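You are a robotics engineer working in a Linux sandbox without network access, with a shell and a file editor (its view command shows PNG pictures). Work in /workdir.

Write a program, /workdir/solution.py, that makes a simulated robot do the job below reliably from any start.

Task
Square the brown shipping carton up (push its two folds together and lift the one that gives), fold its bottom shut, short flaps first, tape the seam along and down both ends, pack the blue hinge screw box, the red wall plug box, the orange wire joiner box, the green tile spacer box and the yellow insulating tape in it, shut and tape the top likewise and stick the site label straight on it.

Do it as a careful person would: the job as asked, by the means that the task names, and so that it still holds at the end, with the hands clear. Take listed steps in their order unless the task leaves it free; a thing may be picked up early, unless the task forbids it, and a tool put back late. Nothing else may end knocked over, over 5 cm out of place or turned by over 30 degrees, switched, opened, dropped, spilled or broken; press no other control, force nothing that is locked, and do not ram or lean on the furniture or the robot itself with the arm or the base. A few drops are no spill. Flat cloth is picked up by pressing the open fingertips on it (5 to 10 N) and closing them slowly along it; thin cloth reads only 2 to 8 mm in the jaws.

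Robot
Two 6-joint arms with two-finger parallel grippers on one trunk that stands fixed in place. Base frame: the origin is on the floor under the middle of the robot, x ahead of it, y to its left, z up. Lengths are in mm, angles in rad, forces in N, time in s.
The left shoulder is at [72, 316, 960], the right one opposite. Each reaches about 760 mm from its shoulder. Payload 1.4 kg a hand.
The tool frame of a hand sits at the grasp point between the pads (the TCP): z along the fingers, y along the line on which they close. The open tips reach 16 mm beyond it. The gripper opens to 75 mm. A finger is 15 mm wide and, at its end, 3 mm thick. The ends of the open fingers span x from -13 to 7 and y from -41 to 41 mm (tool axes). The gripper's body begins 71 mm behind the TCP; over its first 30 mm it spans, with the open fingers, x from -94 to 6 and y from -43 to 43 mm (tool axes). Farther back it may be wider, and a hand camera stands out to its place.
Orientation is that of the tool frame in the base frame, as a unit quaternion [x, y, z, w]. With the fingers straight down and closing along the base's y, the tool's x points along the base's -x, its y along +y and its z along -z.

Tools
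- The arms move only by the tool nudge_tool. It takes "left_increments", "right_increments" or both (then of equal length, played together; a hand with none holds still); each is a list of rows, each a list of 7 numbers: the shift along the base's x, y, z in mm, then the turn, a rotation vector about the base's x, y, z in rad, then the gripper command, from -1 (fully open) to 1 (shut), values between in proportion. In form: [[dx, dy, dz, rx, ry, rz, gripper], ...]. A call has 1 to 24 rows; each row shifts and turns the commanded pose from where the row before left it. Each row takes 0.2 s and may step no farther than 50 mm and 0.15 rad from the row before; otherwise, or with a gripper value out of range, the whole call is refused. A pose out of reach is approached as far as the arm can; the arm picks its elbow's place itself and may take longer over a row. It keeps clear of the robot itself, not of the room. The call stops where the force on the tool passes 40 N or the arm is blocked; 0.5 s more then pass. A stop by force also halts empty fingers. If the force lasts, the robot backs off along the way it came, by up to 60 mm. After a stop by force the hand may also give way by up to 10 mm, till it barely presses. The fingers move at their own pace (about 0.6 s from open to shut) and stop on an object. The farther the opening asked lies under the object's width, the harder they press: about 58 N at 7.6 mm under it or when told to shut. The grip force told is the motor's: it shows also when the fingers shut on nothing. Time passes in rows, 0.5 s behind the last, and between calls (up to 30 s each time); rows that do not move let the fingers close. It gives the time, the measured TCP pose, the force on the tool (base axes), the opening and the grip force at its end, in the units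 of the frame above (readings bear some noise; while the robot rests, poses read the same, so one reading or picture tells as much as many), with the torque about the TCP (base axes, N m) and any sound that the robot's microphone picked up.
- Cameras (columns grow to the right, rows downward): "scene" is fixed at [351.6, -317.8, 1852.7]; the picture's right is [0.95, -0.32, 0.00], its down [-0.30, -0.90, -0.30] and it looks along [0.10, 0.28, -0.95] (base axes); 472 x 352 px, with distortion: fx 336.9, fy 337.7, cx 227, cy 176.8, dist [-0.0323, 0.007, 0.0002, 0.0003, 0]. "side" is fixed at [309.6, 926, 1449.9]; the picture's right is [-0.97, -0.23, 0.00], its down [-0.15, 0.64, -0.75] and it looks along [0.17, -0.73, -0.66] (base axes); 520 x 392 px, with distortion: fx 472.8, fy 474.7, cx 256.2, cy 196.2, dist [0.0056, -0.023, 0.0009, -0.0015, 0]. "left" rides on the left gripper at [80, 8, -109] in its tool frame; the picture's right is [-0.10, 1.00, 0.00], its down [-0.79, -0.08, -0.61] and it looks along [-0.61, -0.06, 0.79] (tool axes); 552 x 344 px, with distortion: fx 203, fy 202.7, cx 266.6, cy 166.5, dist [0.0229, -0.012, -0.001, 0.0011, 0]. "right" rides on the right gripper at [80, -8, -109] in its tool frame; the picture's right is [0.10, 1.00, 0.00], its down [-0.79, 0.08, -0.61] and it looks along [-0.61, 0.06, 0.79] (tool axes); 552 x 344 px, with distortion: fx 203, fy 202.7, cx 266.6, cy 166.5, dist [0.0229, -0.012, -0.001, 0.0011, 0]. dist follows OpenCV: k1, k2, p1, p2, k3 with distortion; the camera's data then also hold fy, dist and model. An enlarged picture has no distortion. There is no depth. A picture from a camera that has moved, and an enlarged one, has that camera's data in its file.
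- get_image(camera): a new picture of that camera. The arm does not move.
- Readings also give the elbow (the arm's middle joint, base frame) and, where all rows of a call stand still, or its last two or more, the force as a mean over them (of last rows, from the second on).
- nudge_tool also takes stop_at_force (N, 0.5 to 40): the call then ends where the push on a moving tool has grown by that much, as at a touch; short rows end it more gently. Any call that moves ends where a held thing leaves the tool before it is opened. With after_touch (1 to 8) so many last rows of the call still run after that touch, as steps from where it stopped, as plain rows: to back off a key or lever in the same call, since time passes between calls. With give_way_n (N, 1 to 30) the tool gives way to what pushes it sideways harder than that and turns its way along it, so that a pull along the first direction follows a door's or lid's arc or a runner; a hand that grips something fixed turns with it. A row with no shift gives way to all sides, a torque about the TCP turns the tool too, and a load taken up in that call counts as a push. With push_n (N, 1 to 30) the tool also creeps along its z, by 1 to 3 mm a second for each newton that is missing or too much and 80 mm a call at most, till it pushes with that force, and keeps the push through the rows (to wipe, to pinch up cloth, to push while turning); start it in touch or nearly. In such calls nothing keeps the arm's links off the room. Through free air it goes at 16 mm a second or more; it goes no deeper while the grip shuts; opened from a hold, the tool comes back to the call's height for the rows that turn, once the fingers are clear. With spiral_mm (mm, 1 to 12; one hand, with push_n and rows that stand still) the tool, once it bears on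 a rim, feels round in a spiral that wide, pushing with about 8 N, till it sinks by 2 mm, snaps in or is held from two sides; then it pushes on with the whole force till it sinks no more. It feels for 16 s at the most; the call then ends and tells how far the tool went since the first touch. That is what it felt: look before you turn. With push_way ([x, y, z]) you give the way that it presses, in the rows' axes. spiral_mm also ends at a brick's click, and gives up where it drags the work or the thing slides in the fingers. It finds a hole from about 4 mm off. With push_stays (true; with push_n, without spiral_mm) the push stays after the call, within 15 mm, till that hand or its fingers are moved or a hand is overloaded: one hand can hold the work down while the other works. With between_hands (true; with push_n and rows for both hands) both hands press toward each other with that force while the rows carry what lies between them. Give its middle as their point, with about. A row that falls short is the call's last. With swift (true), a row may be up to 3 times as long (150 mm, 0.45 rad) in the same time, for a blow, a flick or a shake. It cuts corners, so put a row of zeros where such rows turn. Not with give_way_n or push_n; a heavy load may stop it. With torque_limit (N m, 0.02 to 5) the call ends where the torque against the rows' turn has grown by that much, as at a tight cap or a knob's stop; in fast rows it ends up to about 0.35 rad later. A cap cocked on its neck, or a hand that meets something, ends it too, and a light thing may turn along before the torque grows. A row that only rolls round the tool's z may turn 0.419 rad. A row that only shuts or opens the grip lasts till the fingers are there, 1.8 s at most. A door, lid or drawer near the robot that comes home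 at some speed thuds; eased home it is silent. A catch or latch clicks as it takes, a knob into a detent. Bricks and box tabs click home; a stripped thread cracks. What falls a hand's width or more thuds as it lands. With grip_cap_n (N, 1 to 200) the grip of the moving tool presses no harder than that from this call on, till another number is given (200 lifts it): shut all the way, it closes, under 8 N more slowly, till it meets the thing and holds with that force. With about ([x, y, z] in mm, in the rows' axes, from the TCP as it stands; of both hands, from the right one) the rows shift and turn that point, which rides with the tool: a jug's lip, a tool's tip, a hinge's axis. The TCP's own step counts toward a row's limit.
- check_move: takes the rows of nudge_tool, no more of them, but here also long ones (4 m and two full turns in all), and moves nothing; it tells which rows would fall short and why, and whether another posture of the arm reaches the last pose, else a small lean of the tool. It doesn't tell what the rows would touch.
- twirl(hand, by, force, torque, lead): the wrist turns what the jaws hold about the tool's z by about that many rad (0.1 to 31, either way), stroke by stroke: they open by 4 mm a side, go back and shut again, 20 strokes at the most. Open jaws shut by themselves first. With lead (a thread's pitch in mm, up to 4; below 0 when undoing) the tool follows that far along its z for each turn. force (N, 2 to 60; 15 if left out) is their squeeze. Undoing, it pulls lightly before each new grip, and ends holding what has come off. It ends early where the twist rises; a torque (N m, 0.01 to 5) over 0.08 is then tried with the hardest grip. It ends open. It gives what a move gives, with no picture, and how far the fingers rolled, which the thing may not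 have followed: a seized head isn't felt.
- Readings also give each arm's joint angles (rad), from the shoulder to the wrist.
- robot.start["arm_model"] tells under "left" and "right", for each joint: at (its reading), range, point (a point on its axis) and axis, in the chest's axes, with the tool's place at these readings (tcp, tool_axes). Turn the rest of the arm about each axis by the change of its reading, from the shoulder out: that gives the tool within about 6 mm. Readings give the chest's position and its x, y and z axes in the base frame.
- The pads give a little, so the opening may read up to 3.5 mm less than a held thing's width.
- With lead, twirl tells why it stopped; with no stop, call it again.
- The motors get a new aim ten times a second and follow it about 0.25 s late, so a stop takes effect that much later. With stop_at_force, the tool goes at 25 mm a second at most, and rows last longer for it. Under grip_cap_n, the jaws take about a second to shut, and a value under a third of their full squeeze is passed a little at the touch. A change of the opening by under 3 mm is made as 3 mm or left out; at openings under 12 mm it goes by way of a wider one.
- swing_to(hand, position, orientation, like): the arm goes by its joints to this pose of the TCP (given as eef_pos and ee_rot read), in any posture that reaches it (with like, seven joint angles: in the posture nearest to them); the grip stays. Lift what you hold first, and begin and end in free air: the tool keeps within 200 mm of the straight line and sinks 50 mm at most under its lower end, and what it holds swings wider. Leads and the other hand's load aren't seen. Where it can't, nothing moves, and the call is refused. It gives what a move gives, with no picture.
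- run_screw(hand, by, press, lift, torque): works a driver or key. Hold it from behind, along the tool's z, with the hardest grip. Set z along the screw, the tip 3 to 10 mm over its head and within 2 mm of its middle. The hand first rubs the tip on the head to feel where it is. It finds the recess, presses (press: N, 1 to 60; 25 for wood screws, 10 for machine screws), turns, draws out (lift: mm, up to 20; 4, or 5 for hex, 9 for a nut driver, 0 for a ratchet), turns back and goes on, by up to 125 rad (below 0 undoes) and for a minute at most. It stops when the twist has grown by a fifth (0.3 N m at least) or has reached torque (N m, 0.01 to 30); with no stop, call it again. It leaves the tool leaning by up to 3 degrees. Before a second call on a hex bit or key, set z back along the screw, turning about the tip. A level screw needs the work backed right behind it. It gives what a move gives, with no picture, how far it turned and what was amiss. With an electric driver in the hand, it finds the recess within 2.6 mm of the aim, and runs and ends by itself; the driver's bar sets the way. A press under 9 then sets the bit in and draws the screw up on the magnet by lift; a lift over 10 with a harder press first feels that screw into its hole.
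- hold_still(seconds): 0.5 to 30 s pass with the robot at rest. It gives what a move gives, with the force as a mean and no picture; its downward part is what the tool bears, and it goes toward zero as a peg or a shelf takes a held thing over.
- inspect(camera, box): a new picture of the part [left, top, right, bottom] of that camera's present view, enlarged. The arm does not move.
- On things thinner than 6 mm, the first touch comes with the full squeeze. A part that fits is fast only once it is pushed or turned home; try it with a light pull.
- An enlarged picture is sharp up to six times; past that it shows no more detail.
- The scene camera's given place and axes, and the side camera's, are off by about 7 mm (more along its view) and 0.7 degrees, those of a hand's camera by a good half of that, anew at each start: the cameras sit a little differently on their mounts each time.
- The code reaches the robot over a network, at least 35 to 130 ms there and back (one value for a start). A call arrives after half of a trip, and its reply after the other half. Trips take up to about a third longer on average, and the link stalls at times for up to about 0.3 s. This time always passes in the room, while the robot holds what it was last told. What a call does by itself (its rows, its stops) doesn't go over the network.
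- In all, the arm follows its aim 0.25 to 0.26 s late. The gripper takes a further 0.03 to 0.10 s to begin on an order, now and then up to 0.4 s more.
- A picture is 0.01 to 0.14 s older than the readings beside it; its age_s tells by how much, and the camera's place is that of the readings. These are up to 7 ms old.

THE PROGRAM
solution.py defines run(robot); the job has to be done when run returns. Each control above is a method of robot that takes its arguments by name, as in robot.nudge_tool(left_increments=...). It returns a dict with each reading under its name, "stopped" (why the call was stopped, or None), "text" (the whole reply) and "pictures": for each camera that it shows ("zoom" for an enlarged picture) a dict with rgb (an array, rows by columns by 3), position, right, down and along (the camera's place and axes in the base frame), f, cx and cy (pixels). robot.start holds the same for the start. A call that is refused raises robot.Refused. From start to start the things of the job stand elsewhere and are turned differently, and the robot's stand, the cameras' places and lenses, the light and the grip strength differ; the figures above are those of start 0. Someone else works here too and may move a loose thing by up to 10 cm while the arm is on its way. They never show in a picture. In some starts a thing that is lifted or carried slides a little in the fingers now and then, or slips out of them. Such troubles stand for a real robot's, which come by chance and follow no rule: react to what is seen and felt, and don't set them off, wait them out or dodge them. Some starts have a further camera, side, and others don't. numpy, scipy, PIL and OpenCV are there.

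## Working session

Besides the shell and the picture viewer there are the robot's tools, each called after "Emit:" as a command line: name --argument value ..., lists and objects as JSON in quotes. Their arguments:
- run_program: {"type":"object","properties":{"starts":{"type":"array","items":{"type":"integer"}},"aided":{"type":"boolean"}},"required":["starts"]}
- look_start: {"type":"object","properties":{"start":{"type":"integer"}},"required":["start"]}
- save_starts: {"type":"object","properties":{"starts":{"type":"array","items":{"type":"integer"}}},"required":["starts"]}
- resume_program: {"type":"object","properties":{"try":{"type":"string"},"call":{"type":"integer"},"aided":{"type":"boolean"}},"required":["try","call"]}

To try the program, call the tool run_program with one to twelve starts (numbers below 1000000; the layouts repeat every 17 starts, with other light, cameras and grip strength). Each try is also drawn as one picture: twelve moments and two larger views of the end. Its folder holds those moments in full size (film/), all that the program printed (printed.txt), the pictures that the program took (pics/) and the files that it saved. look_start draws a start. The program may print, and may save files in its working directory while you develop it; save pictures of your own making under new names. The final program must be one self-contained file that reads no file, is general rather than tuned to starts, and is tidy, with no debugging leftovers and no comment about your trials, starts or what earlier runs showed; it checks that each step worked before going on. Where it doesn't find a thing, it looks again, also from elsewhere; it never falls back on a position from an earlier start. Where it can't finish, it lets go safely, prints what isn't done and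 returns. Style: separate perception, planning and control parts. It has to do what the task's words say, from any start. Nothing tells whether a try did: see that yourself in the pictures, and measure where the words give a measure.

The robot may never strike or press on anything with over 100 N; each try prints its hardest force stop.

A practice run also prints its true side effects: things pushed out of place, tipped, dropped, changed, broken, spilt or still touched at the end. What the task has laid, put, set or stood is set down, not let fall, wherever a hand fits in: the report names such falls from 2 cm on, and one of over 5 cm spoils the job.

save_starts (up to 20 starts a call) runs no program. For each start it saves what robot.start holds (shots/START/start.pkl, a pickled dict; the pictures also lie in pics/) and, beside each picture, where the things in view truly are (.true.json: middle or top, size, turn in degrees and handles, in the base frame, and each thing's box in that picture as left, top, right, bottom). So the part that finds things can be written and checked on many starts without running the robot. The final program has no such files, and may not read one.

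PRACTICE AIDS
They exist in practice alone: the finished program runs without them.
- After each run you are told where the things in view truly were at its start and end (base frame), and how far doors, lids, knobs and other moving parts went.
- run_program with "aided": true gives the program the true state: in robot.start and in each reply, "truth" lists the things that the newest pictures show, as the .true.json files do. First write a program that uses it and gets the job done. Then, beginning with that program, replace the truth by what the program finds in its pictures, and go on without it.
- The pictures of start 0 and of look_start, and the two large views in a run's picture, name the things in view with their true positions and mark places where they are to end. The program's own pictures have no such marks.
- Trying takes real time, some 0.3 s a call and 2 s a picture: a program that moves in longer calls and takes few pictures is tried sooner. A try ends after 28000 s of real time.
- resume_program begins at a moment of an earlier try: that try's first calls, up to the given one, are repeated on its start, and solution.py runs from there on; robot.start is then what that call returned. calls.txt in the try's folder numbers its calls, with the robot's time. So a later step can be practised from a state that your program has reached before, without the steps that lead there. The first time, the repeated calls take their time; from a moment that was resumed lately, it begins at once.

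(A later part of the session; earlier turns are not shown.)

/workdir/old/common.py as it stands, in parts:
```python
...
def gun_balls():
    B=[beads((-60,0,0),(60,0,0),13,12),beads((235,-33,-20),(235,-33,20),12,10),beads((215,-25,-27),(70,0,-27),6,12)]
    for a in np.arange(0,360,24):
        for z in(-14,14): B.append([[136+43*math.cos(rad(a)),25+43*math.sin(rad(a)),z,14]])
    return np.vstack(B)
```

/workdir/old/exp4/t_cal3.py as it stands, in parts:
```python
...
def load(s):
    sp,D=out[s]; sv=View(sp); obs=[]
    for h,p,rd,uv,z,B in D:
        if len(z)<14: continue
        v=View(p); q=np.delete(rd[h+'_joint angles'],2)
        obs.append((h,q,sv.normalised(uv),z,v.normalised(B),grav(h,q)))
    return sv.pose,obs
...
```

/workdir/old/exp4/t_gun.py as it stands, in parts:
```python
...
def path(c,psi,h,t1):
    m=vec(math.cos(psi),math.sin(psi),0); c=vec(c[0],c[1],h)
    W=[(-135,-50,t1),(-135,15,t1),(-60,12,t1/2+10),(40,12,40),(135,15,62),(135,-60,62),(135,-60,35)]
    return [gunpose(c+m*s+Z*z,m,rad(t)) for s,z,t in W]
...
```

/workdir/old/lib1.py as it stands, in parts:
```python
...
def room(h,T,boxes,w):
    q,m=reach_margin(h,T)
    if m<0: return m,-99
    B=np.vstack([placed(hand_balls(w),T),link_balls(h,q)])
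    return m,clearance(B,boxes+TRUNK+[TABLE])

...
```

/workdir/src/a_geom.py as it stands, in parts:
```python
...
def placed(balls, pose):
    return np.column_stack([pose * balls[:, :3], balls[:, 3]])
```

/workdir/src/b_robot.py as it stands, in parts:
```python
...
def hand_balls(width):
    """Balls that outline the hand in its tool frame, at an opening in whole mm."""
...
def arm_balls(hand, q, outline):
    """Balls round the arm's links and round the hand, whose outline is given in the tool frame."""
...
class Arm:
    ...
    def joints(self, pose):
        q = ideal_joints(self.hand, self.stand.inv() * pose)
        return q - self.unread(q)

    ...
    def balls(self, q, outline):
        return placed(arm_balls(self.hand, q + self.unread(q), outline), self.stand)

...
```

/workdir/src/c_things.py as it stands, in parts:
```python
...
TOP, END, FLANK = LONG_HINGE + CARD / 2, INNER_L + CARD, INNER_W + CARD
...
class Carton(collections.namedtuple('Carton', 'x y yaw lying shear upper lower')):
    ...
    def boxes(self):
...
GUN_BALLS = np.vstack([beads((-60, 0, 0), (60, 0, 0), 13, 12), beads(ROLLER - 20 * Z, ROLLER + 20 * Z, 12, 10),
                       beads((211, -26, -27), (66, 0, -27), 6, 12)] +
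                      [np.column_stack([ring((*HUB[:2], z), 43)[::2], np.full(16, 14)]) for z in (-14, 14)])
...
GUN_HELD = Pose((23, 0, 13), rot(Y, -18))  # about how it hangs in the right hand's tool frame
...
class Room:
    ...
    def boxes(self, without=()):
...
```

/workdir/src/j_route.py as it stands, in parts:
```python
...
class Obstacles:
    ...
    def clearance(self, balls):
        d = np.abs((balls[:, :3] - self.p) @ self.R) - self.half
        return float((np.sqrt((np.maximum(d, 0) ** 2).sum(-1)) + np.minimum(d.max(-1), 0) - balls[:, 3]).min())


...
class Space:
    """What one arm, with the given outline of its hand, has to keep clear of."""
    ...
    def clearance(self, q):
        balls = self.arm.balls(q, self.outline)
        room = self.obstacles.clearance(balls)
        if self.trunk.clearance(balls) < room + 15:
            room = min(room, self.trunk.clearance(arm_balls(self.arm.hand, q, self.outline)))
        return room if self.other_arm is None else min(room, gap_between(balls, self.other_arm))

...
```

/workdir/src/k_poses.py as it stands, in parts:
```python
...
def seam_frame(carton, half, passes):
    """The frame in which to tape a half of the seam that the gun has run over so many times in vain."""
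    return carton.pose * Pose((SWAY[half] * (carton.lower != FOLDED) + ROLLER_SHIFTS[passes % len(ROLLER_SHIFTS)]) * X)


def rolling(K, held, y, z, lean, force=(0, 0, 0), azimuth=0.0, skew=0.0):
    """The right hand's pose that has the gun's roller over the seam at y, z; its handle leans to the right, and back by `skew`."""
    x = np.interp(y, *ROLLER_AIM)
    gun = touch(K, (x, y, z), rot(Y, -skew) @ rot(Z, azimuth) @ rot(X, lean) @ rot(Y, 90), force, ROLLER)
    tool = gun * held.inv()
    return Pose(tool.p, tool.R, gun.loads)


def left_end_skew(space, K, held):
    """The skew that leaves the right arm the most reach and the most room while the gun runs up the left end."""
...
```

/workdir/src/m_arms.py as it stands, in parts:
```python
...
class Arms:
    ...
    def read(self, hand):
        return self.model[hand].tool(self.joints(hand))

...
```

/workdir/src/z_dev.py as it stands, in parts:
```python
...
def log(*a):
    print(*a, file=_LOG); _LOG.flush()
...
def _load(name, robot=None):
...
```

```bash
cd /workdir && grep -n "^== \|!!\|INJECT\|GUN\|CARRY\|PUSH\|thud\|stopped\|GAVE\|CHECK" runs/090_start74/log.txt | sed 's/ | S.*//' | cut -c1-170 | awk '/== 10/{on=1} on'
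```

```text
122:== 10 taping the bottom (resume at 236, t=327)
125:   GUN seen (365 -355 769) 0 r0 true (360 -356 769) yaw -1.0 tilt 0 fresh
157:#305 tape_left_half:8 w0.0 CHECK right hand would fall short: row 23 (row 23: the arm would meet the other arm; short by 16.0 mm and 0.035 rad; no clear posture reach
174:   GUN seen (360 -362 769) 1 r0 true (354 -365 769) yaw 1.0 tilt 0 fresh
177:   !! step failed: a move is out of reach
184:== 10 taping the bottom (resume at 353, t=458)
188:   GUN seen (361 -363 769) 1 r0 true (354 -365 769) yaw 1.0 tilt 0 fresh
207:#398 tape_left_half:8 w0.0 CHECK right hand would fall short: row 24 (row 24: the arm would meet the other arm; short by 4.0 mm and 0.0 rad; no clear posture reaches 
224:   GUN seen (363 -362 769) 1 r0 true (358 -364 769) yaw 0.0 tilt 0 fresh
227:   !! step failed: a move is out of reach
234:== 10 taping the bottom (resume at 446, t=548)
238:   GUN seen (365 -363 769) 1 r0 true (358 -364 769) yaw 0.0 tilt 0 fresh
255:#487 tape_left_half:8 w0.0 CHECK right hand would fall short: row 4 (row 4: the arm would meet the other arm; short by 10.0 mm and 0.017 rad; no clear posture reaches
273:   GUN seen (362 -363 769) 1 r0 true (356 -366 769) yaw 1.0 tilt 0 fresh
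276:   !! step failed: a move is out of reach
283:== 10 taping the bottom (resume at 537, t=646)
287:   GUN seen (362 -365 769) 1 r0 true (356 -366 769) yaw 1.0 tilt 0 fresh
305:#580 tape_left_half:8 w0.0 CHECK right hand would fall short: row 24 (row 24: the arm would meet the other arm; short by 12.0 mm and 0.017 rad; no clear posture reach
322:   GUN seen (361 -363 769) 1 r0 true (356 -367 769) yaw 1.0 tilt 0 fresh
325:   !! step failed: a move is out of reach
332:== 10 taping the bottom (resume at 628, t=735)
336:   GUN seen (362 -365 769) 1 r0 true (356 -367 769) yaw 1.0 tilt 0 fresh
355:#673 tape_left_half:8 w0.0 CHECK right hand would fall short: row 24 (row 24: the arm would meet the other arm; short by 17.0 mm and 0.035 rad; no clear posture reach
372:   GUN seen (363 -364 769) 1 r0 true (359 -366 769) yaw 1.0 tilt 0 fresh
375:   !! step failed: a move is out of reach
382:== 10 taping the bottom (resume at 721, t=826)
386:   GUN seen (364 -365 769) 1 r0 true (359 -366 769) yaw 1.0 tilt 0 fresh
406:#768 tape_left_half:8 w0.0 CHECK right hand would fall short: row 4 (row 4: the arm would meet the other arm; short by 19.0 mm and 0.052 rad; no clear posture reaches
425:   GUN seen (366 -366 769) 1 r0 true (359 -368 769) yaw 1.0 tilt 0 fresh
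428:   !! step failed: a move is out of reach
435:== 10 taping the bottom (resume at 820, t=928)
439:   GUN seen (365 -367 769) 1 r0 true (359 -368 769) yaw 1.0 tilt 0 fresh
458:#865 tape_left_half:8 w0.0 CHECK right hand would fall short: row 23 (row 23: the arm would meet the other arm; short by 15.0 mm and 0.035 rad; no clear posture reach
475:   GUN seen (370 -367 769) 1 r0 true (364 -369 769) yaw 0.0 tilt 0 fresh
478:   !! step failed: a move is out of reach
486:GAVE UP a move is out of reach
```

```bash
cd /workdir && sed -n 140,160p runs/090_start74/log.txt | cut -c1-330; sed -n 422,500p src/p_steps.py; sed -n '/^def seam_frame/,/^def on_label_end/p' src/k_poses.py
```

```text
#272 tape_right_half:4 L(286 517 1068) e(0 -1 1) F(1 0 0) w60.2
#274 tape_right_half:5 L(487 73 1049) e(0 2 4) F(1 -0 0) w60.2
#276 tape_right_half:7 L(482 75 952) e(-4 4 -8) F(-3 2 15) w58.8 | S(443 -9) y0.0 s-2 (88 90 90 90)
#278 tape_right_half:9 R(464 -157 1155) e(-2 2 -5) F(0 0 -4) w21.8 | S(444 -9) y0.0 s-2 (88 90 90 90)
#280 tape_right_half:10 R(463 -159 1134) e(-2 -0 -3) F(0 0 5) w21.8 | S(444 -9) y0.0 s-2 (90 90 90 90) heard: rip
#282 tape_right_half:11 R(465 -309 1115) e(-5 4 -6) F(-1 1 1) w21.8 heard: rip, rip, rip
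#284 tape_right_half:12 R(459 -372 1060) e(-1 1 3) F(-0 0 -3) w21.8
#286 tape_right_half:13 R(457 -362 1056) e(-3 5 -2) F(1 -6 -3) w21.8 | S(444 -8) y0.0 s-2 (90 90 90 90) heard: rip
#288 tape_right_half:14 R(457 -362 1018) e(-3 5 2) F(0 -6 -2) w21.8 | S(444 -9) y-1.0 s-2 (90 90 90 90) heard: rip
#290 tape_right_half:15 R(460 -324 1244) e(-1 -1 -0) F(0 -0 -3) w21.8 heard: snap
#292 tape_right_half:16 L(487 72 1017) e(-0 1 -3) F(0 -1 -1) w60.2 | S(439 -8) y-1.0 s-2 (90 90 90 90)
#294 carton:4 R(460 -521 966) e(-1 2 2) F(-2 2 -2) w21.8
#296 carton:4 L(286 517 1066) e(-0 -1 -2) F(-2 -3 -3) w60.2
   SEEN S(442 -5) y-0.9 s-1 (90 90 90 90)  TRUE S(439 -8) y-1.0 s-2 (90 90 90 90) fits (1.26 1.02) 2 1.26
#299 measure_gun:3 R(459 -520 965) e(-1 2 1) F(-0 -0 -3) w21.8
#302 tape_left_half:5 L(386 -7 994) e(0 1 4) F(1 -1 -0) w60.2
#304 tape_left_half:6 L(380 -4 948) e(-6 4 -12) F(-1 1 19) w58.5 | S(436 -8) y-1.0 s-2 (90 90 90 90)
#305 tape_left_half:8 w0.0 CHECK right hand would fall short: row 23 (row 23: the arm would meet the other arm; short by 16.0 mm and 0.035 rad; no clear posture reaches the last pose 
#306 wait:1 | S(437 -8) y-1.0 s-2 (90 90 90 90)
#308 recover:10 L(382 -5 960) e(1 -2 12) F(1 -2 1) w59.8 | S(436 -8) y-1.0 s-2 (90 90 90 90)
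#310 recover:10 R(459 -520 964) e(-1 1 -1) F(1 -0 -4) w21.8
def gun_in_hand(w):
    return w.arms.load['right'] is not None and 16 < w.arms.width('right') < 27


def roll(w, K, *stations, step=12.0, **slant):
    """Takes the gun's roller through stations (y, z, lean, force)."""
    w.arms.go('right', [rolling(K, w.arms.load['right'].pose, *station, **slant) for station in stations], step=step)


def tape_right_half(w, carton, K, held):
    """The left hand presses the flaps shut while the gun runs along the seam to the right and down that end."""
    arms, shut, down = w.arms, carton.but(upper=FOLDED), -6.8 * Z
    pressing = ((0, 0), (0, 15)) if carton.upper == FOLDED else ((50, 3), (25, 7), (0, 15))
    arms.grip({'left': PALM_OPENING})
    w.travel('left', palm(carton.pose, 38, 85, -45, 85))
    w.expect(shut)
    arms.go('left', [palm(carton.pose, 38, 85, -45, height, -press * Z) for height, press in pressing], step=12)
    w.suppose(shut)
    w.travel('right', rolling(K, held, 28, TOP + 35, 50))
    roll(w, K, (28, TOP + 12, 50), (28, TOP + 12, 50, down))
    roll(w, K, (-110, TOP + 12, 55, down))
    roll(w, K, (-110, TOP + 20, 58), (-END - 20, TOP + 12, 62), (-END - 18, TOP - 14, 65))
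    roll(w, K, (-END - 12, TOP - 14, 65), (-END - 12, TOP - 14, 65, 6.3 * Y))
    roll(w, K, (-END - 12, TOP - 55, 65, 6.3 * Y), step=8)
    roll(w, K, (-END - 16, TOP - 55, 65), (-END - 70, TOP - 40, 45), (-END - 90, TOP + 70, 30), step=25)
    arms.go('left', [palm(carton.pose, 38, 85, -45, 0, -4 * Z), palm(carton.pose, 38, 85, -45, 60)], step=20)


def tape_left_half(w, carton, K, held):
    """The left hand anchors the carton, a full one more lightly, while the gun runs up the left end and on along the seam."""
    arms, press, down = w.arms, 16 if w.room.packed else 20, -7.3 * Z
    require(carton.upper == FOLDED, 'the tape does not hold the flaps down')
    arms.grip({'left': PALM_OPENING})
    w.travel('left', palm(carton.pose, -66, 0, -25, 30))
    arms.go('left', palm(carton.pose, -66, 0, -25, 0, -press * Z).touch_first(), step=12)
    skew = left_end_skew(w.space('right', []), K, held)
    w.travel('right', rolling(K, held, END + 35, TOP - 46, 3, azimuth=5, skew=skew))
    arms.go('left', palm(carton.pose, -66, 0, -25, 0, vec(0, 3.5, -press)))
    roll(w, K, (END + 12, TOP - 48, 3), (END + 12, TOP - 48, 3, -6.5 * Y), azimuth=5, skew=skew)
    roll(w, K, (END + 12, TOP - 16, 3, -6.5 * Y), step=8, azimuth=5, skew=skew)
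    roll(w, K, (END + 20, TOP - 16, 8), (END + 18, TOP + 22, 18), azimuth=8, skew=skew)
    roll(w, K, (112, TOP + 22, 25), azimuth=8)
    roll(w, K, (112, TOP + 12, 25), (112, TOP + 12, 25, down), azimuth=8)
    roll(w, K, (15, TOP + 12, 25, down), azimuth=8)
    roll(w, K, (15, TOP + 45, 25), (-190, TOP + 60, 25), step=25)
    arms.go('left', [palm(carton.pose, -66, 0, -25, 0, -3 * Z), palm(carton.pose, -66, 0, -25, 40)], step=20)


def put_gun_back(w):
    """Stands the gun on its toe, loosens the grip and lets it swing back till it lies."""
    arms, home = w.arms, w.gun_home
    standing, swing = lowering_gun(home, measure_gun(w))
    w.travel('right', standing.moved(50 * Z))
    arms.go('right', standing, step=12)
    arms.load['right'], w.room.gun = None, home
    arms.grip({'right': 0}, cap=LOWERING_SQUEEZE, rows=3)
    arms.go('right', swing, step=14, turn=5)
    arms.grip({'right': opening_for_gun(w.room, home)})
    arms.shift('right', 90 * Z)


def tape_shut(w):
    """Takes the gun, runs it over each half of the seam that lacks tape, and puts it back."""
    w.carry_out(Step('taking the tape gun', take_gun, gun_in_hand))
    try:
        for half in w.untaped:
            carton, tape_half = w.carton(), tape_left_half if half == 'left' else tape_right_half
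            tape_half(w, carton, seam_frame(carton, half, w.passes[half, carton.lower]), measure_gun(w))
            w.passes[half, carton.lower] += 1
    except Trouble:
        w.recover()
        raise
    finally:
        w.carry_out(Step('putting the tape gun back', put_gun_back, lambda w: not w.arms.load['right']))
        w.try_out(TIDYING_GUN)
        w.try_out(PLACING)


def taped(w):
def seam_frame(carton, half, passes):
    """The frame in which to tape a half of the seam that the gun has run over so many times in vain."""
    return carton.pose * Pose((SWAY[half] * (carton.lower != FOLDED) + ROLLER_SHIFTS[passes % len(ROLLER_SHIFTS)]) * X)


def rolling(K, held, y, z, lean, force=(0, 0, 0), azimuth=0.0, skew=0.0):
    """The right hand's pose that has the gun's roller over the seam at y, z; its handle leans to the right, and back by `skew`."""
    x = np.interp(y, *ROLLER_AIM)
    gun = touch(K, (x, y, z), rot(Y, -skew) @ rot(Z, azimuth) @ rot(X, lean) @ rot(Y, 90), force, ROLLER)
    tool = gun * held.inv()
    return Pose(tool.p, tool.R, gun.loads)


def left_end_skew(space, K, held):
    """The skew that leaves the right arm the most reach and the most room while the gun runs up the left end."""
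    def ease(skew):
        joints = [space.arm.joints(rolling(K, held, END + y, TOP + z, 3, azimuth=5, skew=skew)) for y, z in ((35, -46), (12, -16))]
        return min(min(space.clearance(q), 100 * joint_margin(q)) for q in joints)

    return max(range(-9, 18, 2), key=ease)


def label_place(K):
    return K * level_pose(-41, 0, TOP, 90)


def on_label_end(label, x, z, azimuth, pitch=18.0, back=0.0):
```

```bash
cd /workdir && cat src/m_arms.py src/n_work.py; grep -c "would meet" runs/08*/log.txt runs/09*/log.txt | grep -v ":0"
```

```text
# ======================================================================================
# CONTROL: moving the arms
# ======================================================================================
# What a hand carries: the thing's pose, balls round it and its centre of mass, all in the tool frame, and its weight.
Load = collections.namedtuple('Load', 'pose balls centre weight goods', defaults=[None])
ROWS_PER_CALL = 24


class Arms:
    """Turns paths of true tool poses into calls of nudge_tool, and the robot's readings into true poses."""

    def __init__(self, robot):
        self.robot, self.reply, self.moves = robot, robot.start, 0
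        self.model = {hand: Arm(hand) for hand in HANDS}
        self.load = dict.fromkeys(HANDS)
        self.sent = {hand: self.reported(hand) for hand in HANDS}  # the aim that the robot has
        self.goal = {hand: self.read(hand) for hand in HANDS}      # the true pose that this aim is meant to give
        self.opening = {hand: self.width(hand) for hand in HANDS}

    def call(self, control, **arguments):
        try:
            self.reply = getattr(self.robot, control)(**arguments)
        except self.robot.Refused as refusal:
            raise Trouble('the robot refused a move: %s' % refusal) from refusal

    def reported(self, hand):
        return Pose(self.reply[hand + '_eef_pos'], Rotation.from_quat(self.reply[hand + '_ee_rot']).as_matrix())

    def joints(self, hand):
        return np.delete(np.array(self.reply[hand + '_joint angles'], float), 2)

    def read(self, hand):
        return self.model[hand].tool(self.joints(hand))

    def tip(self, hand):
        return self.read(hand) * TIP

    def width(self, hand):
        return self.reply[hand + '_grip_width']

    def outline(self, hand):
        fingers = hand_balls(round(self.width(hand)))
        return np.vstack([fingers, self.load[hand].balls]) if self.load[hand] else fingers

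    def balls(self, hand):
        return self.model[hand].balls(self.joints(hand), self.outline(hand))

    def aim_for(self, hand, pose):
        load = self.load[hand]
        return self.model[hand].command(pose.pushing(load.weight * Z, pose * load.centre) if load else pose)

    def increments(self, aims):
        """The arguments of nudge_tool that lead through one aim per row."""
        def row(hand, a, b):
            grip = max(-1, 1 - 2 * self.opening[hand] / 75)
            return [round(float(v), 5) for v in (*(b.p - a.p), *log_rot(b.R @ a.R.T), grip)]

        return {hand + '_increments': [row(hand, a, b) for a, b in zip([self.sent[hand]] + path, path)] for hand, path in aims.items()}

    def within_reach(self, aims):
        """The rows up to the first that the robot would not let an arm reach."""
        short = re.findall(r'fall short: row (\d+)', self.robot.check_move(**self.increments(aims))['text'])
        count = min(map(int, short), default=ROWS_PER_CALL + 1) - 1
        return {hand: path[:count] or [self.sent[hand]] for hand, path in aims.items()}, bool(short)

    def play(self, aims, loose=False, **options):
        """Sends one aim per row for each hand. With `loose`, the fingers may lose touch with what is between them."""
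        part, cut_short = self.within_reach({hand: path[:ROWS_PER_CALL] for hand, path in aims.items()})
        if cut_short and max(norm(part[hand][-1].p - aims[hand][-1].p) for hand in aims) > 25:
            self.goal.update({hand: self.read(hand) for hand in aims})
            raise Trouble('a move is out of reach')
        self.call('nudge_tool', **self.increments(part), **options)
        self.moves += 1
        stopped, row = self.reply['stopped'], re.search(r'in row (\d+)', self.reply['text'])
        self.sent.update({hand: self.reported(hand) for hand in HANDS} if stopped else {hand: part[hand][-1] for hand in aims})
        if stopped and loose and row and 'left the tool' in stopped:
            self.play(self.in_rows({hand: path[int(row.group(1)):] or path[-1:] for hand, path in aims.items()}, 30, 7), loose, **options)
        elif stopped:
            self.goal.update({hand: self.read(hand) for hand in aims})
            raise Trouble('the move was stopped: ' + stopped)
        elif not cut_short and max(map(len, aims.values())) > ROWS_PER_CALL:
            self.play({hand: path[ROWS_PER_CALL:] for hand, path in aims.items()}, loose, **options)

    def in_rows(self, aims, step, turn):
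        """Straight lines through the aims, cut into rows; the hands reach their aims together."""
        rows, at = {hand: [] for hand in aims}, {hand: self.sent[hand] for hand in aims}
        for leg in range(max(len(path) for path in aims.values())):
            to = {hand: path[min(leg, len(path) - 1)] for hand, path in aims.items()}
            n = max(1, math.ceil(max(max(norm(to[h].p - at[h].p) / step, at[h].angle_to(to[h]) / turn) for h in aims)))
            for hand in aims:
                rows[hand] += [at[hand].blend(to[hand], (i + 1) / n) for i in range(n)]
            at = to
        return rows

    def move(self, goals, step=30.0, turn=7.0, **options):
        """Takes each hand in `goals` to its pose, or through its list of poses, by `step` mm and `turn` degrees a row."""
        goals = {hand: path if isinstance(path, list) else [path] for hand, path in goals.items()}
        self.goal.update({hand: path[-1] for hand, path in goals.items()})
        aims = {hand: [self.aim_for(hand, pose) for pose in path] for hand, path in goals.items()}
        self.play(self.in_rows(aims, step, turn), **options)

    def go(self, hand, goal, **options):
        self.move({hand: goal}, **options)

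    def shift(self, hand, by, **options):
        self.go(hand, self.goal[hand].moved(by), **options)

    def settle(self, hand, pose, within=1.0):
        """Takes up what the joints' friction leaves between the hand and a pose in free air that it has been sent to."""
        for _ in range(3):
            miss = pose.p - self.read(hand).p
            if norm(miss) > within:
                require(norm(self.goal[hand].p + miss - pose.p) < 20, 'something is in the way of the %s hand' % hand)
                self.shift(hand, miss)

    def go_on(self, hand, path, **options):
        """Goes on through the poses, aiming off by as much as the hand has trailed its goal so far."""
        miss = self.goal[hand].p - self.read(hand).p
        self.go(hand, [pose.moved(np.clip(miss, -7, 7)) for pose in path], **options)

    def unlock(self, hand):
        """Takes a joint off its end, or an elbow out of its stretch, from where the robot might bend it the wrong way."""
        q = within_range(self.joints(hand), 0.15)
        pose = ideal_arm(hand, q)[2]
        self.call('swing_to', hand=hand, position=pose.p.tolist(), orientation=Rotation.from_matrix(pose.R).as_quat().tolist(),
                  like=np.insert(q, 2, 0).tolist())
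        self.moves += 1
        self.sent[hand], self.goal[hand] = pose, self.model[hand].tool(q)

    def wait(self, seconds):
        self.call('hold_still', seconds=seconds)

    def grip(self, openings, cap=None, rows=1):
        """Opens or shuts the fingers to these openings in mm; `cap` limits their squeeze from now on."""
        if cap or any(self.opening[hand] != opening for hand, opening in openings.items()):
            self.opening.update(openings)
            self.play({hand: [self.sent[hand]] * rows for hand in openings}, loose=True, **({'grip_cap_n': cap} if cap else {}))


# ======================================================================================
# CONTROL: what all steps share
# ======================================================================================
Step = collections.namedtuple('Step', 'name act done tries', defaults=[4])
# Each hand's side of the table, and the places on it that the hand looks at when it seeks a thing.
AREA = {'left': ((150, -120), (850, 680)), 'right': ((150, -750), (850, -150))}
GUN_AREA = ((150, -750), (850, 400))  # a gun that slips from the fingers may fall on either side of the carton
LOOKOUTS = {'left': ((330, 300), (420, 420), (440, 200), (600, 420), (600, 220)), 'right': ((350, -470), (500, -470), (450, -280), (630, -400))}


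class Work:
    """The robot at its table: its arms, its eyes, and what it knows of the things."""

    def __init__(self, robot):
        self.arms, self.room = Arms(robot), Room()
        self.eyes = Eyes(robot, self.arms)
        self.guesses, self.carton_seen_at = [], None
        self.gun_home, self.untaped, self.passes = None, (), collections.Counter()
        self.failed_picks, self.failed_holds, self.attempt = [], [], 0

    def space(self, hand, boxes=None):
        boxes = self.room.boxes() if boxes is None else boxes
        return Space(self.arms.model[hand], self.arms.outline(hand), boxes, self.arms.balls(OTHER[hand]))

    def travel(self, hand, goal, boxes=None):
        """Takes a hand to a pose, or its arm to joint angles, round all that is in the way."""
        start, end = self.arms.joints(hand), self.arms.model[hand].joints(goal) if isinstance(goal, Pose) else goal
        require(joint_margin(end) > -0.05, 'the %s hand does not reach there' % hand)
        if np.abs(end - start).max() > 0.03 or isinstance(goal, Pose):
            self.arms.go(hand, self.space(hand, boxes).poses(start, end), step=48, turn=8.4)

    def face(self, hand, points, normal=Z):
        """Takes a hand to where its camera sees points on a surface well."""
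        self.travel(hand, self.space(hand).viewpoint(self.eyes.lenses[hand], points + 3 * normal, normal, self.arms.moves))

    def look(self, hand, points, normal=Z, enlarged=True):
        self.face(hand, points, normal)
        return self.eyes.picture(hand, np.vstack([points + 15, points - 15]) if enlarged else None)

    def see(self, hand, points, normal=Z):
        """An enlarged picture of points on a face: by the scene camera if it has them in plain sight, else by the hand."""
        eye = self.eyes.scene.p
        if unit(eye - points[0]) @ normal > 0.6 and in_sight(eye, points + 3 * normal, self.room.boxes(), self.eyes.hidden()).all():
            return self.eyes.picture('scene', np.vstack([points + 15, points - 15]))
        return self.look(hand, points, normal)

    def sweep(self, hand, *known):
        """Pictures of a hand's side of the table: those known or the scene camera's, then the hand's from one place after another."""
        if not known:
            self.stand_back(PARKED)
        yield from known or [self.eyes.survey()]
        for x, y in LOOKOUTS[hand]:
            yield [self.look(hand, lattice(160, 160) + (x, y, LABEL_Z), enlarged=False)]

    def search(self, hand, finder, z, *known, area=None):
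        """Where a thing is on that hand's side of the table, or None."""
        found = NOT_SEEN
        for views in self.sweep(hand, *known):
            found = best_of([found, finder(Chart(views, *(area or AREA[hand]), z))])
            if found.misfit < WELL_SEEN:
                break
        return found.pose if found.misfit < 2 * WELL_SEEN else None

    def stand_back(self, posture=READY):
        """Takes the hands out of the work, the higher one first; the hand with the tape gun has its own place."""
        for hand in sorted(HANDS, key=lambda hand: -self.arms.read(hand).p[2]):
            self.travel(hand, self.arms.model[hand].joints(GUN_SHOWN) if hand == 'right' and self.arms.load[hand] else posture)

    def expect(self, *cartons):
        """Notes the states that the carton may be in next; the first is the one aimed at."""
        self.guesses = list(dict.fromkeys((*cartons, self.room.carton)))

    def suppose(self, carton):
        """Plans from now on round the carton in that state."""
        self.room.carton = carton

    def carton(self, stand_back=True):
        """The carton as it is now; looked at anew if the arms have moved since."""
        if self.carton_seen_at != self.arms.moves:
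            if stand_back:
                self.stand_back()
            self.room.carton = self.eyes.carton(self.guesses or [self.room.carton])
            self.guesses, self.carton_seen_at = [], self.arms.moves
        return self.room.carton

    def recover(self):
        """Forgets what has slipped from the fingers, lets go of what is not carried, and stands back."""
        arms = self.arms
        arms.wait(0.5)
        arms.load = {hand: load if arms.width(hand) > 10 else None for hand, load in arms.load.items()}
        for hand in HANDS:
            with contextlib.suppress(Trouble):
                if joint_margin(arms.joints(hand)) < 0:
                    arms.unlock(hand)
                else:
                    arms.go(hand, arms.read(hand), loose=True)
        arms.grip({hand: min(75, arms.width(hand) + 15) for hand in HANDS if not arms.load[hand] and arms.width(hand) > 1})
        for hand in sorted(HANDS, key=lambda hand: -arms.read(hand).p[2]):
            with contextlib.suppress(Trouble):
                if self.space(hand).clearance(arms.joints(hand)) < 12:
                    arms.go(hand, self.space(hand).way_out(arms.read(hand)), step=15, loose=True)
        self.stand_back()

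    def carry_out(self, step):
        """Does a step unless it is done, checks it, and tries again where it did not work."""
        complaint = None
        for attempt in range(step.tries + 1):
            try:
                if complaint:
                    self.recover()
                if step.done(self):
                    return
                if attempt < step.tries:
                    complaint, self.attempt = None, attempt
                    step.act(self)
            except GivenUp:
                raise
            except Trouble as trouble:
                complaint = str(trouble)
        raise GivenUp(complaint or '%s did not work' % step.name)

    def try_out(self, step):
        """For a step that the job can go on without for now."""
        try:
            self.carry_out(step)
        except Trouble:
            self.recover()
runs/081_start35/log.txt:9
runs/081_start38/log.txt:1
runs/081_start39/log.txt:7
runs/081_start40/log.txt:2
runs/081_start44/log.txt:3
runs/084_start37/log.txt:2
runs/084_start46/log.txt:1
runs/084_start49/log.txt:2
runs/084_start53/log.txt:4
runs/085_start58/log.txt:1
runs/085_start61/log.txt:1
runs/085_start62/log.txt:3
runs/090_start70/log.txt:2
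runs/090_start74/log.txt:7
```

```bash
cd /workdir && grep -H "would meet" runs/08[45]*/log.txt runs/09*/log.txt | sed 's/.log.txt:/ /; s/runs.//; s/w0.0 CHECK //; s/hand would fall short: row [0-9]* //; s/the arm would meet//' | cut -c1-125; cat src/j_route.py; sed -n '/^def hand_balls/,/^class Arm/p' src/b_robot.py; sed -n '/def balls/,/^$/p' src/b_robot.py
```

```text
084_start37 #776 tape_left_half:9 left (row 1:  the robot's body; short by 14.0 mm and 0.052 rad; no clear posture reaches th
084_start37 #897 tape_left_half:9 left (row 1:  the robot's body; short by 17.0 mm and 0.07 rad; no clear posture reaches the
084_start46 #395 tape_left_half:9 left (row 1:  the other arm; short by 5.0 mm and 0.017 rad; no clear posture reaches the la
084_start49 #685 tape_left_half:6 left (row 14:  the robot's body; short by 5.0 mm and 0.017 rad; no clear posture reaches th
084_start49 #691 tape_left_half:9 left (row 1:  the robot's body; short by 19.0 mm and 0.07 rad; no clear posture reaches the
084_start53 #89 pin_lower_layer:4 left hand would fall short: row 5, 6, 7, 8 (row 5:  the robot's body; short by 3.0 mm and 0
084_start53 #105 pin_lower_layer:4 left hand would fall short: row 4, 5, 6 (row 4:  the robot's body; short by 4.0 mm and 0.0
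084_start53 #145 pin_lower_layer:4 left (row 8:  the robot's body; short by 4.0 mm and 0.0 rad; no clear posture reaches the 
084_start53 #896 tape_left_half:9 left (row 1:  the robot's body; short by 4.0 mm and 0.017 rad; no clear posture reaches the
085_start58 #318 tape_left_half:9 left (row 1:  the other arm; short by 6.0 mm and 0.017 rad; no clear posture reaches the la
085_start61 #89 pin_lower_layer:4 left (row 8:  the robot's body; short by 4.0 mm and 0.0 rad; no clear posture reaches the l
085_start62 #299 tape_left_half:8 right (row 24:  the other arm; short by 7.0 mm and 0.017 rad; no clear posture reaches the 
085_start62 #396 tape_left_half:8 right (row 24:  the other arm; short by 4.0 mm and 0.017 rad; no clear posture reaches the 
085_start62 #481 tape_left_half:8 right (row 24:  the other arm; short by 9.0 mm and 0.017 rad; no clear posture reaches the 
090_start70 #89 pin_lower_layer:4 left hand would fall short: row 5, 6, 7, 8 (row 5:  the robot's body; short by 5.0 mm and 0
090_start70 #125 pin_lower_layer:4 left hand would fall short: row 7, 8 (row 7:  the robot's body; short by 4.0 mm and 0.0 ra
090_start74 #305 tape_left_half:8 right (row 23:  the other arm; short by 16.0 mm and 0.035 rad; no clear posture reaches the
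090_start74 #398 tape_left_half:8 right (row 24:  the other arm; short by 4.0 mm and 0.0 rad; no clear posture reaches the la
090_start74 #487 tape_left_half:8 right (row 4:  the other arm; short by 10.0 mm and 0.017 rad; no clear posture reaches the 
090_start74 #580 tape_left_half:8 right (row 24:  the other arm; short by 12.0 mm and 0.017 rad; no clear posture reaches the
090_start74 #673 tape_left_half:8 right (row 24:  the other arm; short by 17.0 mm and 0.035 rad; no clear posture reaches the
090_start74 #768 tape_left_half:8 right (row 4:  the other arm; short by 19.0 mm and 0.052 rad; no clear posture reaches the 
090_start74 #865 tape_left_half:8 right (row 23:  the other arm; short by 15.0 mm and 0.035 rad; no clear posture reaches the


# ======================================================================================
# PLANNING: clearance and free routes
# ======================================================================================
LEVER = vec(520, 520, 420, 280, 200, 90)  # mm that the hand moves, at most, for 1 rad of each joint
ROUTE_LOW, ROUTE_HIGH = vec(-1.4, -1, 0.45, -1.44, 0.3, -1.96), vec(1.4, 1.5, 2.7, 1.44, 2.84, 1.96)


class Obstacles:
    """Many boxes, measured against in one go."""

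    def __init__(self, boxes):
        self.R = np.array([box.pose.R for box in boxes])
        self.p = np.array([box.pose.p for box in boxes])[:, None]
        self.half = np.array([box.half for box in boxes])[:, None]

    def clearance(self, balls):
        d = np.abs((balls[:, :3] - self.p) @ self.R) - self.half
        return float((np.sqrt((np.maximum(d, 0) ** 2).sum(-1)) + np.minimum(d.max(-1), 0) - balls[:, 3]).min())


def gap_between(a, b):
    return float((cdist(a[:, :3], b[:, :3]) - a[:, 3:] - b[:, 3]).min())


class Space:
    """What one arm, with the given outline of its hand, has to keep clear of."""

    def __init__(self, arm, outline, boxes, other_arm=None):
        self.arm, self.outline, self.boxes, self.other_arm = arm, outline, boxes, other_arm
        self.obstacles, self.trunk = Obstacles(list(boxes) + [TABLE]), Obstacles(TRUNK)

    def clearance(self, q):
        balls = self.arm.balls(q, self.outline)
        room = self.obstacles.clearance(balls)
        if self.trunk.clearance(balls) < room + 15:
            room = min(room, self.trunk.clearance(arm_balls(self.arm.hand, q, self.outline)))
        return room if self.other_arm is None else min(room, gap_between(balls, self.other_arm))

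    def ease(self, pose, enough):
        """The clearance at a tool pose, up to `enough`, less a penalty where a joint is near its end."""
        q = self.arm.joints(pose)
        strain = max(0.0, 0.1 - joint_margin(q))
        return -100 * strain - 50 if strain > 0.1 else min(self.clearance(q), enough) - 100 * strain

    def route(self, start, goal, wanted=25.0):
        """Joint waypoints from start to goal; near a tight end the route only has to gain room."""
        ends = [(q, self.clearance(q)) for q in (start, goal)]
        rng = np.random.default_rng(1)

        def length(a, b):
            return norm((a - b) * LEVER)

        def reach(a, b):
            """The share of the straight way from a to b that is free."""
            t, last, whole = 0.0, 0.0, max(length(a, b), 1e-6)
            while last < 1:
                q = a + t * (b - a)
                spare = self.clearance(q) - min([wanted] + [c - 2 + 0.05 * length(q, end) for end, c in ends])
                if spare < 0:
                    break
                t, last = min(1.0, t + max(8.0, 0.6 * spare) / whole), t
            return last

        def grow(tree, target):
            """Extends the tree's nearest branch toward the target; True when it gets there."""
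            branch = tree[int(np.argmin(np.linalg.norm((np.array([b[-1] for b in tree]) - target) * LEVER, axis=1)))]
            share = reach(branch[-1], target)
            if share > 0:
                tree.append(branch + [branch[-1] + (share if share == 1 else 0.8 * share) * (target - branch[-1])])
            return share == 1

        def shortened(path):
            for _ in range(60):
                i, j = sorted(rng.integers(0, len(path) - 1, 2))
                whole = rng.random() < 0.5
                a, b = (path[i], path[j + 1]) if whole else (path[k] + rng.random() * (path[k + 1] - path[k]) for k in (i, j))
                if i < j and reach(a, b) == 1:
                    path = path[:i + 1] + ([] if whole else [a, b]) + path[j + 1:]
            return path

        if reach(start, goal) == 1:
            return [goal]
        trees = [[[start]], [[goal]]]
        low, high = np.min([ROUTE_LOW, start, goal], 0), np.max([ROUTE_HIGH, start, goal], 0)
        above = [self.arm.joints(self.arm.tool(q).moved(up * Z).backed(back))
                 for up, back in ((70, 0), (50, 60), (150, 0), (130, 80)) for q in (start, goal)]
        for turn in range(1200):
            own, other = trees[turn % 2], trees[1 - turn % 2]
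            centre = own[rng.integers(len(own))][-1] if rng.random() < 0.6 else start + rng.random() * (goal - start)
            target = above[turn] if turn < len(above) else centre + rng.normal(size=6) * rng.uniform(20, 130) / LEVER.clip(250)
            grow(own, np.clip(target, low, high))
            if grow(other, own[-1][-1]):
                return shortened(trees[0][-1] + trees[1][-1][-2::-1])[1:]
        require(wanted > 10, 'no free way for the %s arm' % self.arm.hand)
        return self.route(start, goal, wanted - 8)

    def poses(self, start, goal):
        """The route as tool poses, about a row apart; closer on the way down, so that the hand never comes down hard on a thing."""
        poses = []
        for q in self.route(start, goal):
            a, b = self.arm.tool(start), self.arm.tool(q)
            n = math.ceil(max(norm(a.p - b.p) / 36, (a.p - b.p)[2] / 21, a.angle_to(b) / 7, np.abs(q - start).max() / 0.14, 1))
            poses += [self.arm.tool(start + (q - start) * (i + 1) / n) for i in range(n)]
            start = q
        return poses

    def way_out(self, pose):
        """Where a short, straight move from a tight place leads that gains room the soonest."""
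        ways = [unit(way) for way in itertools.product((-1, 0, 1), (-1, 0, 1), (0, 0.4, 1)) if any(way)] + [-pose.R[:, 2]]
        way = max(ways, key=lambda way: sum(self.ease(pose.moved(far * way), 20) / far for far in range(5, 55, 5)))
        return pose.moved(50 * way)

    def way_up(self, pose, rise):
        """Tool poses that lead up out of a narrow place, each as free as a small sidestep can make it."""
        rng, path = np.random.default_rng(2), [pose]
        while path[-1].p[2] < pose.p[2] + rise:
            above = path[-1].moved(12 * Z)
            steps = np.vstack([np.zeros(6), rng.normal(size=(50, 6)) * (2.5, 2.5, 0, 0.025, 0.025, 0.01)])
            trials = [(above.turned(exp_rot(step[3:]), above.p).moved(step[:3]), norm(step / (1, 1, 1, 0.01, 0.01, 0.01))) for step in steps]
            path.append(max(trials, key=lambda trial: self.ease(trial[0], 14) - 0.15 * trial[1])[0])
        return path

    def viewpoint(self, lens, points, normal, seed):
        """A tool pose from which the hand's camera has the most of the points on a face in plain sight, squarely and near."""
        rng, centre, found = np.random.default_rng(seed), points.mean(0), []
        for _ in range(4000):
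            axes, way = heading(rng.uniform(15, 110), rng.uniform(-90, 90)), unit(normal + 0.5 * Z + 0.5 * rng.normal(size=3))
            distance = rng.uniform(220, 480)
            pose = Pose(centre + distance * way - axes @ self.arm.mount.p, axes)
            view = lens.seen_from(pose * self.arm.mount)
            if view.inside(view.project(points), 15).all() and self.arm.margin([pose]) > 0.15:
                found.append((np.dot(way, normal) / math.sqrt(distance), len(found), pose))
        best, most, screens = None, 0.4, [box for box in self.boxes if not box.holds(centre)]
        for _, _, pose in sorted(found, reverse=True):
            if most < 1 and self.clearance(self.arm.joints(pose)) > 30:
                hidden = np.vstack([placed(self.outline[self.outline[:, 2] > -100], pose), self.other_arm])
                share = in_sight(pose * self.arm.mount.p, points, screens, hidden).mean()
                best, most = (pose, share) if share > most else (best, most)
        require(best, 'the %s hand has no place to look from' % self.arm.hand)
        return best
def hand_balls(width):
    """Balls that outline the hand in its tool frame, at an opening in whole mm."""
    parts = []
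    for s in (-1, 1):
        inner, outer = s * (width / 2 + 1.5), s * (width / 2 + 25)
        for tip, root in (((4, inner, 14), (4, inner, -68)), ((4, inner, 14), (4, outer, -60)),
                          ((-9, inner, 14), (-25, inner, -22)), ((-25, inner, -22), (-88, inner, -66)),
                          ((-9, inner, 14), (-40, outer, -62)), ((4, outer, -62), (-88, outer, -66))):
            parts.append(beads(tip, root, 1.5, 9))
        parts += [beads((-4, s * 33, -84), (-84, s * 33, -84), 12, 16)]
    parts += [beads((x, -17, -84), (x, 17, -84), 12, 17) for x in (-4, -84)]
    parts += [beads((-44, 0, -110), (-44, 0, -166), 33, 20), beads((0, 0, -135), (80, 0, -130), 8, 12),
              beads((88, -8, -124), (88, 8, -124), 20, 16)]
    return np.vstack(parts)


def arm_balls(hand, q, outline):
    """Balls round the arm's links and round the hand, whose outline is given in the tool frame."""
    (_, shoulder, elbow, pitch, wrist, _), axes, tool = ideal_arm(hand, q)
    motor = wrist + 55 * SIDE[hand] * axes[4]
    bracket = elbow + 60 * exp_rot(-(math.pi / 2 - FOREARM_BEND) * axes[2]) @ unit(pitch - elbow)
    links = ((0.7 * shoulder + 0.3 * elbow, elbow, 46, 45), (elbow, bracket, 56, 30), (bracket, pitch, 56, 40), (elbow, pitch, 50, 60),
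             (pitch, motor, 40, 35), (wrist, motor, 36, 30))
    return np.vstack([placed(outline, tool)] + [beads(*link) for link in links])


class Arm:
    def balls(self, q, outline):
        return placed(arm_balls(self.hand, q + self.unread(q), outline), self.stand)
```

```bash
cd /workdir && sed -n '/^class Arm/,$p' src/b_robot.py; grep -n "^TRUNK" -A2 src/*.py; sed -n '/^def palm/,/^$/p' src/k_poses.py; grep -n "#305 " runs/090_start74/log.txt; grep -n "^ *305\b\|^30[45]" runs/090_start74/calls.txt | cut -c1-200
```

```text
class Arm:
    """An arm as it truly is: sagging, with joint zeros that are off (rad), on a stand that is off, with its camera."""

    def __init__(self, hand, zeros=0.0, stand_shift=0.0, stand_turn=0.0, mount=None):
        self.hand, self.zeros, self.mount = hand, zeros, mount or MOUNT[hand]
        turn = exp_rot(vec(-2 * SIDE[hand], -23, -4 * SIDE[hand]) / 1000 + stand_turn)
        self.stand = Pose().turned(turn, arm_base(hand)).moved(vec(5, 0, -2) + stand_shift)

    def unread(self, q):
        """By how much the joints stand beyond their readings."""
        wrist = 1.9 * math.sin(q[1] + q[2] + q[3])
        elbow = wrist + 5.2 * math.sin(q[1] + q[2] - FOREARM_BEND)
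        shoulder = elbow + 8 * math.sin(q[1])
        return self.zeros + vec(0, 0.8 * shoulder, 1.1 * elbow, 2.5 * wrist, 0, 0) / 1000

    def tool(self, q):
        return self.stand * ideal_arm(self.hand, q + self.unread(q))[2]

    def joints(self, pose):
        q = ideal_joints(self.hand, self.stand.inv() * pose)
        return q - self.unread(q)

    def margin(self, poses):
        return min(joint_margin(self.joints(pose)) for pose in poses)

    def balls(self, q, outline):
        return placed(arm_balls(self.hand, q + self.unread(q), outline), self.stand)

    def command(self, pose):
        """The aim to give the robot so that the soft arm rests at the pose while it exerts the pose's loads."""
        q = self.joints(pose)
        points, axes, _ = ideal_arm(self.hand, q)
        torque = sum(np.cross(axes, point - points) @ force / 1000 for force, point in pose.loads)
        return ideal_arm(self.hand, within_range(q + torque / JOINT_STIFFNESS))[2]
src/b_robot.py:18:TRUNK = [Box(Pose((70, 0, 833)), (190, 870, 66)), Box(Pose((20, 0, 1100)), (80, 40, 500)),
src/b_robot.py-19-         *(Box(Pose((60, y, 890)), (116, 90, 80)) for y in (-300, 300))]
src/b_robot.py-20-
def palm(K, x, y, azimuth, height=0.0, force=(0, 0, 0)):
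    """The flat of the left hand's lower finger on the closed flaps."""
    tip = vec(-3, -PALM_OPENING / 2 - 3, 16)
    pose = touch(K, (x, y, TOP + height), heading(19, azimuth, 90), tip=tip)
    return pose.pushing(K.R @ force, pose * (tip - 15 * Z))

157:#305 tape_left_half:8 w0.0 CHECK right hand would fall short: row 23 (row 23: the arm would meet the other arm; short by 16.0 mm and 0.035 rad; no clear posture reaches the last pose 
304:304 412.5 s nudge_tool
305:305 414.6 s check_move
```

```bash
cd /workdir && cat > exp/t53.py <<'E'
exec(open('/workdir/exp/offline.py').read())
def cases(run):
    H=pickle.load(open(run+'/hist.pkl','rb')); txt=open(run+'/log.txt').read()
    i,_,w,T,cams=_load(sorted(glob.glob(run+'/ck_*'),key=os.path.getmtime)[-1])
    P=[dict(_load(f),n=int(os.path.basename(f)[1:5])) for f in sorted(glob.glob(run+'/p*measure_gun*.pkl'))]
    for k,(n,name,at,kw,r) in enumerate(H):
        if at=='tape_left_half:6' and H[k+1][2]!=at:
            yield n,w,r,[p for p in P if p['n']<n][-1],'#%d tape_left_half:8 w0.0 CHECK'%(n+1) in txt,H[k+1:k+4]
J=lambda r,h: np.delete(np.array(r[h+'_joint angles'],float),2)
def part(i,n): return 'hand' if i<n else 'arm%d'%(i-n)
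for run in sorted(glob.glob('/workdir/runs/090*'))+glob.glob('/workdir/runs/085_start62'):
    for n,w,r,p,bad,nxt in list(cases(run))[:2]:
        M=w.arms.model; ql,qr=J(r,'left'),J(r,'right'); room=p['room']; c=room.carton
        held=GUN_HELD; out=np.vstack([hand_balls(22),placed(gun_balls() if 'gun_balls' in globals() else GUN_BALLS,held)]); ol=hand_balls(59)
        K=seam_frame(c,'left',0); sp=Space(M['right'],out,room.boxes(),M['left'].balls(ql,ol))
        skew=left_end_skew(Space(M['right'],out,[],M['left'].balls(ql,ol)),K,held)
        end=M['right'].joints(rolling(K,held,END+35,TOP-46,3,azimuth=5,skew=skew))
        poses=sp.poses(qr,end); L=arm_balls('left',ql,ol); G=[]
        for x in poses:
            R=arm_balls('right',M['right'].joints(x),hand_balls(22)); D=cdist(R[:,:3],L[:,:3])-R[:,3:]-L[:,3]; a,b=np.unravel_index(D.argmin(),D.shape)
            G.append((D.min(),part(a,len(hand_balls(22))),part(b,len(ol))))
        k=int(np.argmin([g[0] for g in G]))
        print(run[-11:],n,'BAD' if bad else '   ','skew',skew,'rows',len(poses),'end clear %.0f'%sp.clearance(end),'nominal end %.0f'%G[-1][0],G[-1][1:],'min %.0f at %d'%(G[k][0],k+1),G[k][1:])
E
grep -n "def note_gun_held" -A4 src/p_steps.py; OMP_NUM_THREADS=1 python3 exp/t53.py
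```

```text
288:def note_gun_held(w, held):
289-    w.arms.load['right'], w.room.gun = Load(held, placed(GUN_BALLS, held), held * GUN_MASS_CENTRE, GUN_WEIGHT), None
290-    return held
291-
292-Traceback (most recent call last):
  File "/workdir/exp/t53.py", line 12, in <module>
    for n,w,r,p,bad,nxt in list(cases(run))[:2]:
                           ~~~~^^^^^^^^^^^^
  File "/workdir/exp/t53.py", line 8, in cases
    yield n,w,r,[p for p in P if p['n']<n][-1],'#%d tape_left_half:8 w0.0 CHECK'%(n+1) in txt,H[k+1:k+4]
                ~~~~~~~~~~~~~~~~~~~~~~~~~~^^^^
IndexError: list index out of range
```

```bash
cd /workdir && ls runs/090_start74 | grep "^p0[23]" | head -20 | tr '\n' ' '; sed -i "s#glob.glob(run+'/p\*measure_gun\*.pkl'))\]#glob.glob(run+'/p*held_gun*.pkl')+glob.glob(run+'/p*measure_gun*.pkl'))]#" exp/t53.py;  OMP_NUM_THREADS=1 python3 exp/t53.py
```

```text
p0237_views_scene.pkl p0242_sight_gun_right.pkl p0267_views_scene.pkl p0270_held_gun_scene.pkl p0297_views_scene.pkl p0300_held_gun_scene.pkl p0319_held_gun_scene.pkl p0338_sight_gun_right.pkl p0341_views_scene.pkl p0350_views_scene.pkl p0351_<genexpr>_scene.pkl p0354_<genexpr>_right.pkl p0355_<genexpr>_scene.pkl p0358_views_scene.pkl p0361_sight_gun_right.pkl p0388_views_scene.pkl p0391_held_gun_scene.pkl 090_start66 323     skew 5 rows 27 end clear 21 nominal end 30 ('arm16', 'arm11') min 30 at 27 ('arm16', 'arm11')
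090_start66 720     skew -5 rows 31 end clear 20 nominal end 21 ('arm16', 'arm8') min 21 at 31 ('arm16', 'arm8')
090_start67 446     skew 7 rows 23 end clear 18 nominal end 21 ('arm17', 'arm12') min 21 at 23 ('arm17', 'arm12')
090_start67 891     skew -5 rows 22 end clear 21 nominal end 21 ('arm14', 'arm11') min 21 at 22 ('arm14', 'arm11')
090_start68 302     skew 5 rows 23 end clear 21 nominal end 38 ('arm17', 'arm12') min 38 at 23 ('arm17', 'arm12')
090_start68 754     skew -5 rows 24 end clear 21 nominal end 32 ('arm14', 'arm11') min 32 at 24 ('arm14', 'arm11')
090_start69 334     skew 5 rows 22 end clear 21 nominal end 18 ('arm17', 'arm12') min 18 at 22 ('arm17', 'arm12')
090_start69 747     skew -5 rows 25 end clear 21 nominal end 6 ('arm15', 'arm9') min 6 at 25 ('arm15', 'arm9')
090_start70 344     skew 5 rows 31 end clear 21 nominal end 39 ('arm17', 'arm12') min 39 at 31 ('arm17', 'arm12')
090_start70 787     skew -5 rows 30 end clear 18 nominal end 22 ('arm16', 'arm8') min 22 at 30 ('arm16', 'arm8')
090_start71 304     skew 7 rows 27 end clear 21 nominal end 24 ('arm17', 'arm13') min 22 at 25 ('hand', 'hand')
090_start71 785     skew -3 rows 25 end clear 19 nominal end 15 ('arm15', 'arm10') min 15 at 25 ('arm15', 'arm10')
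090_start72 306     skew 7 rows 24 end clear 21 nominal end 24 ('arm16', 'arm13') min 24 at 24 ('arm16', 'arm13')
090_start72 709     skew -3 rows 26 end clear 20 nominal end 17 ('arm15', 'arm10') min 17 at 26 ('arm15', 'arm10')
090_start73 315     skew 5 rows 26 end clear 21 nominal end 42 ('arm16', 'arm11') min 32 at 25 ('hand', 'hand')
090_start73 777     skew -5 rows 25 end clear 20 nominal end 32 ('arm15', 'arm10') min 32 at 25 ('arm15', 'arm10')
090_start74 304 BAD skew 7 rows 23 end clear 21 nominal end 14 ('arm17', 'arm12') min 14 at 23 ('arm17', 'arm12')
090_start74 397 BAD skew 7 rows 29 end clear 21 nominal end 14 ('arm16', 'arm11') min 14 at 29 ('arm16', 'arm11')
090_start75 317     skew 5 rows 23 end clear 21 nominal end 22 ('arm17', 'arm12') min 22 at 23 ('arm17', 'arm12')
090_start75 734     skew -5 rows 22 end clear 21 nominal end 8 ('arm16', 'arm8') min 8 at 22 ('arm16', 'arm8')
090_start76 317     skew 7 rows 23 end clear 21 nominal end 23 ('arm17', 'arm11') min 23 at 23 ('arm17', 'arm11')
090_start76 728     skew -5 rows 25 end clear 22 nominal end 17 ('arm15', 'arm8') min 17 at 25 ('arm15', 'arm8')
090_start77 304     skew 7 rows 23 end clear 20 nominal end 22 ('arm17', 'arm13') min 22 at 23 ('arm17', 'arm13')
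090_start77 685     skew -5 rows 24 end clear 21 nominal end 24 ('arm14', 'arm10') min 24 at 24 ('arm14', 'arm10')
085_start62 298 BAD skew 7 rows 23 end clear 21 nominal end 15 ('arm17', 'arm11') min 15 at 23 ('arm17', 'arm11')
085_start62 395 BAD skew 7 rows 23 end clear 21 nominal end 15 ('arm17', 'arm11') min 15 at 23 ('arm17', 'arm11')
```

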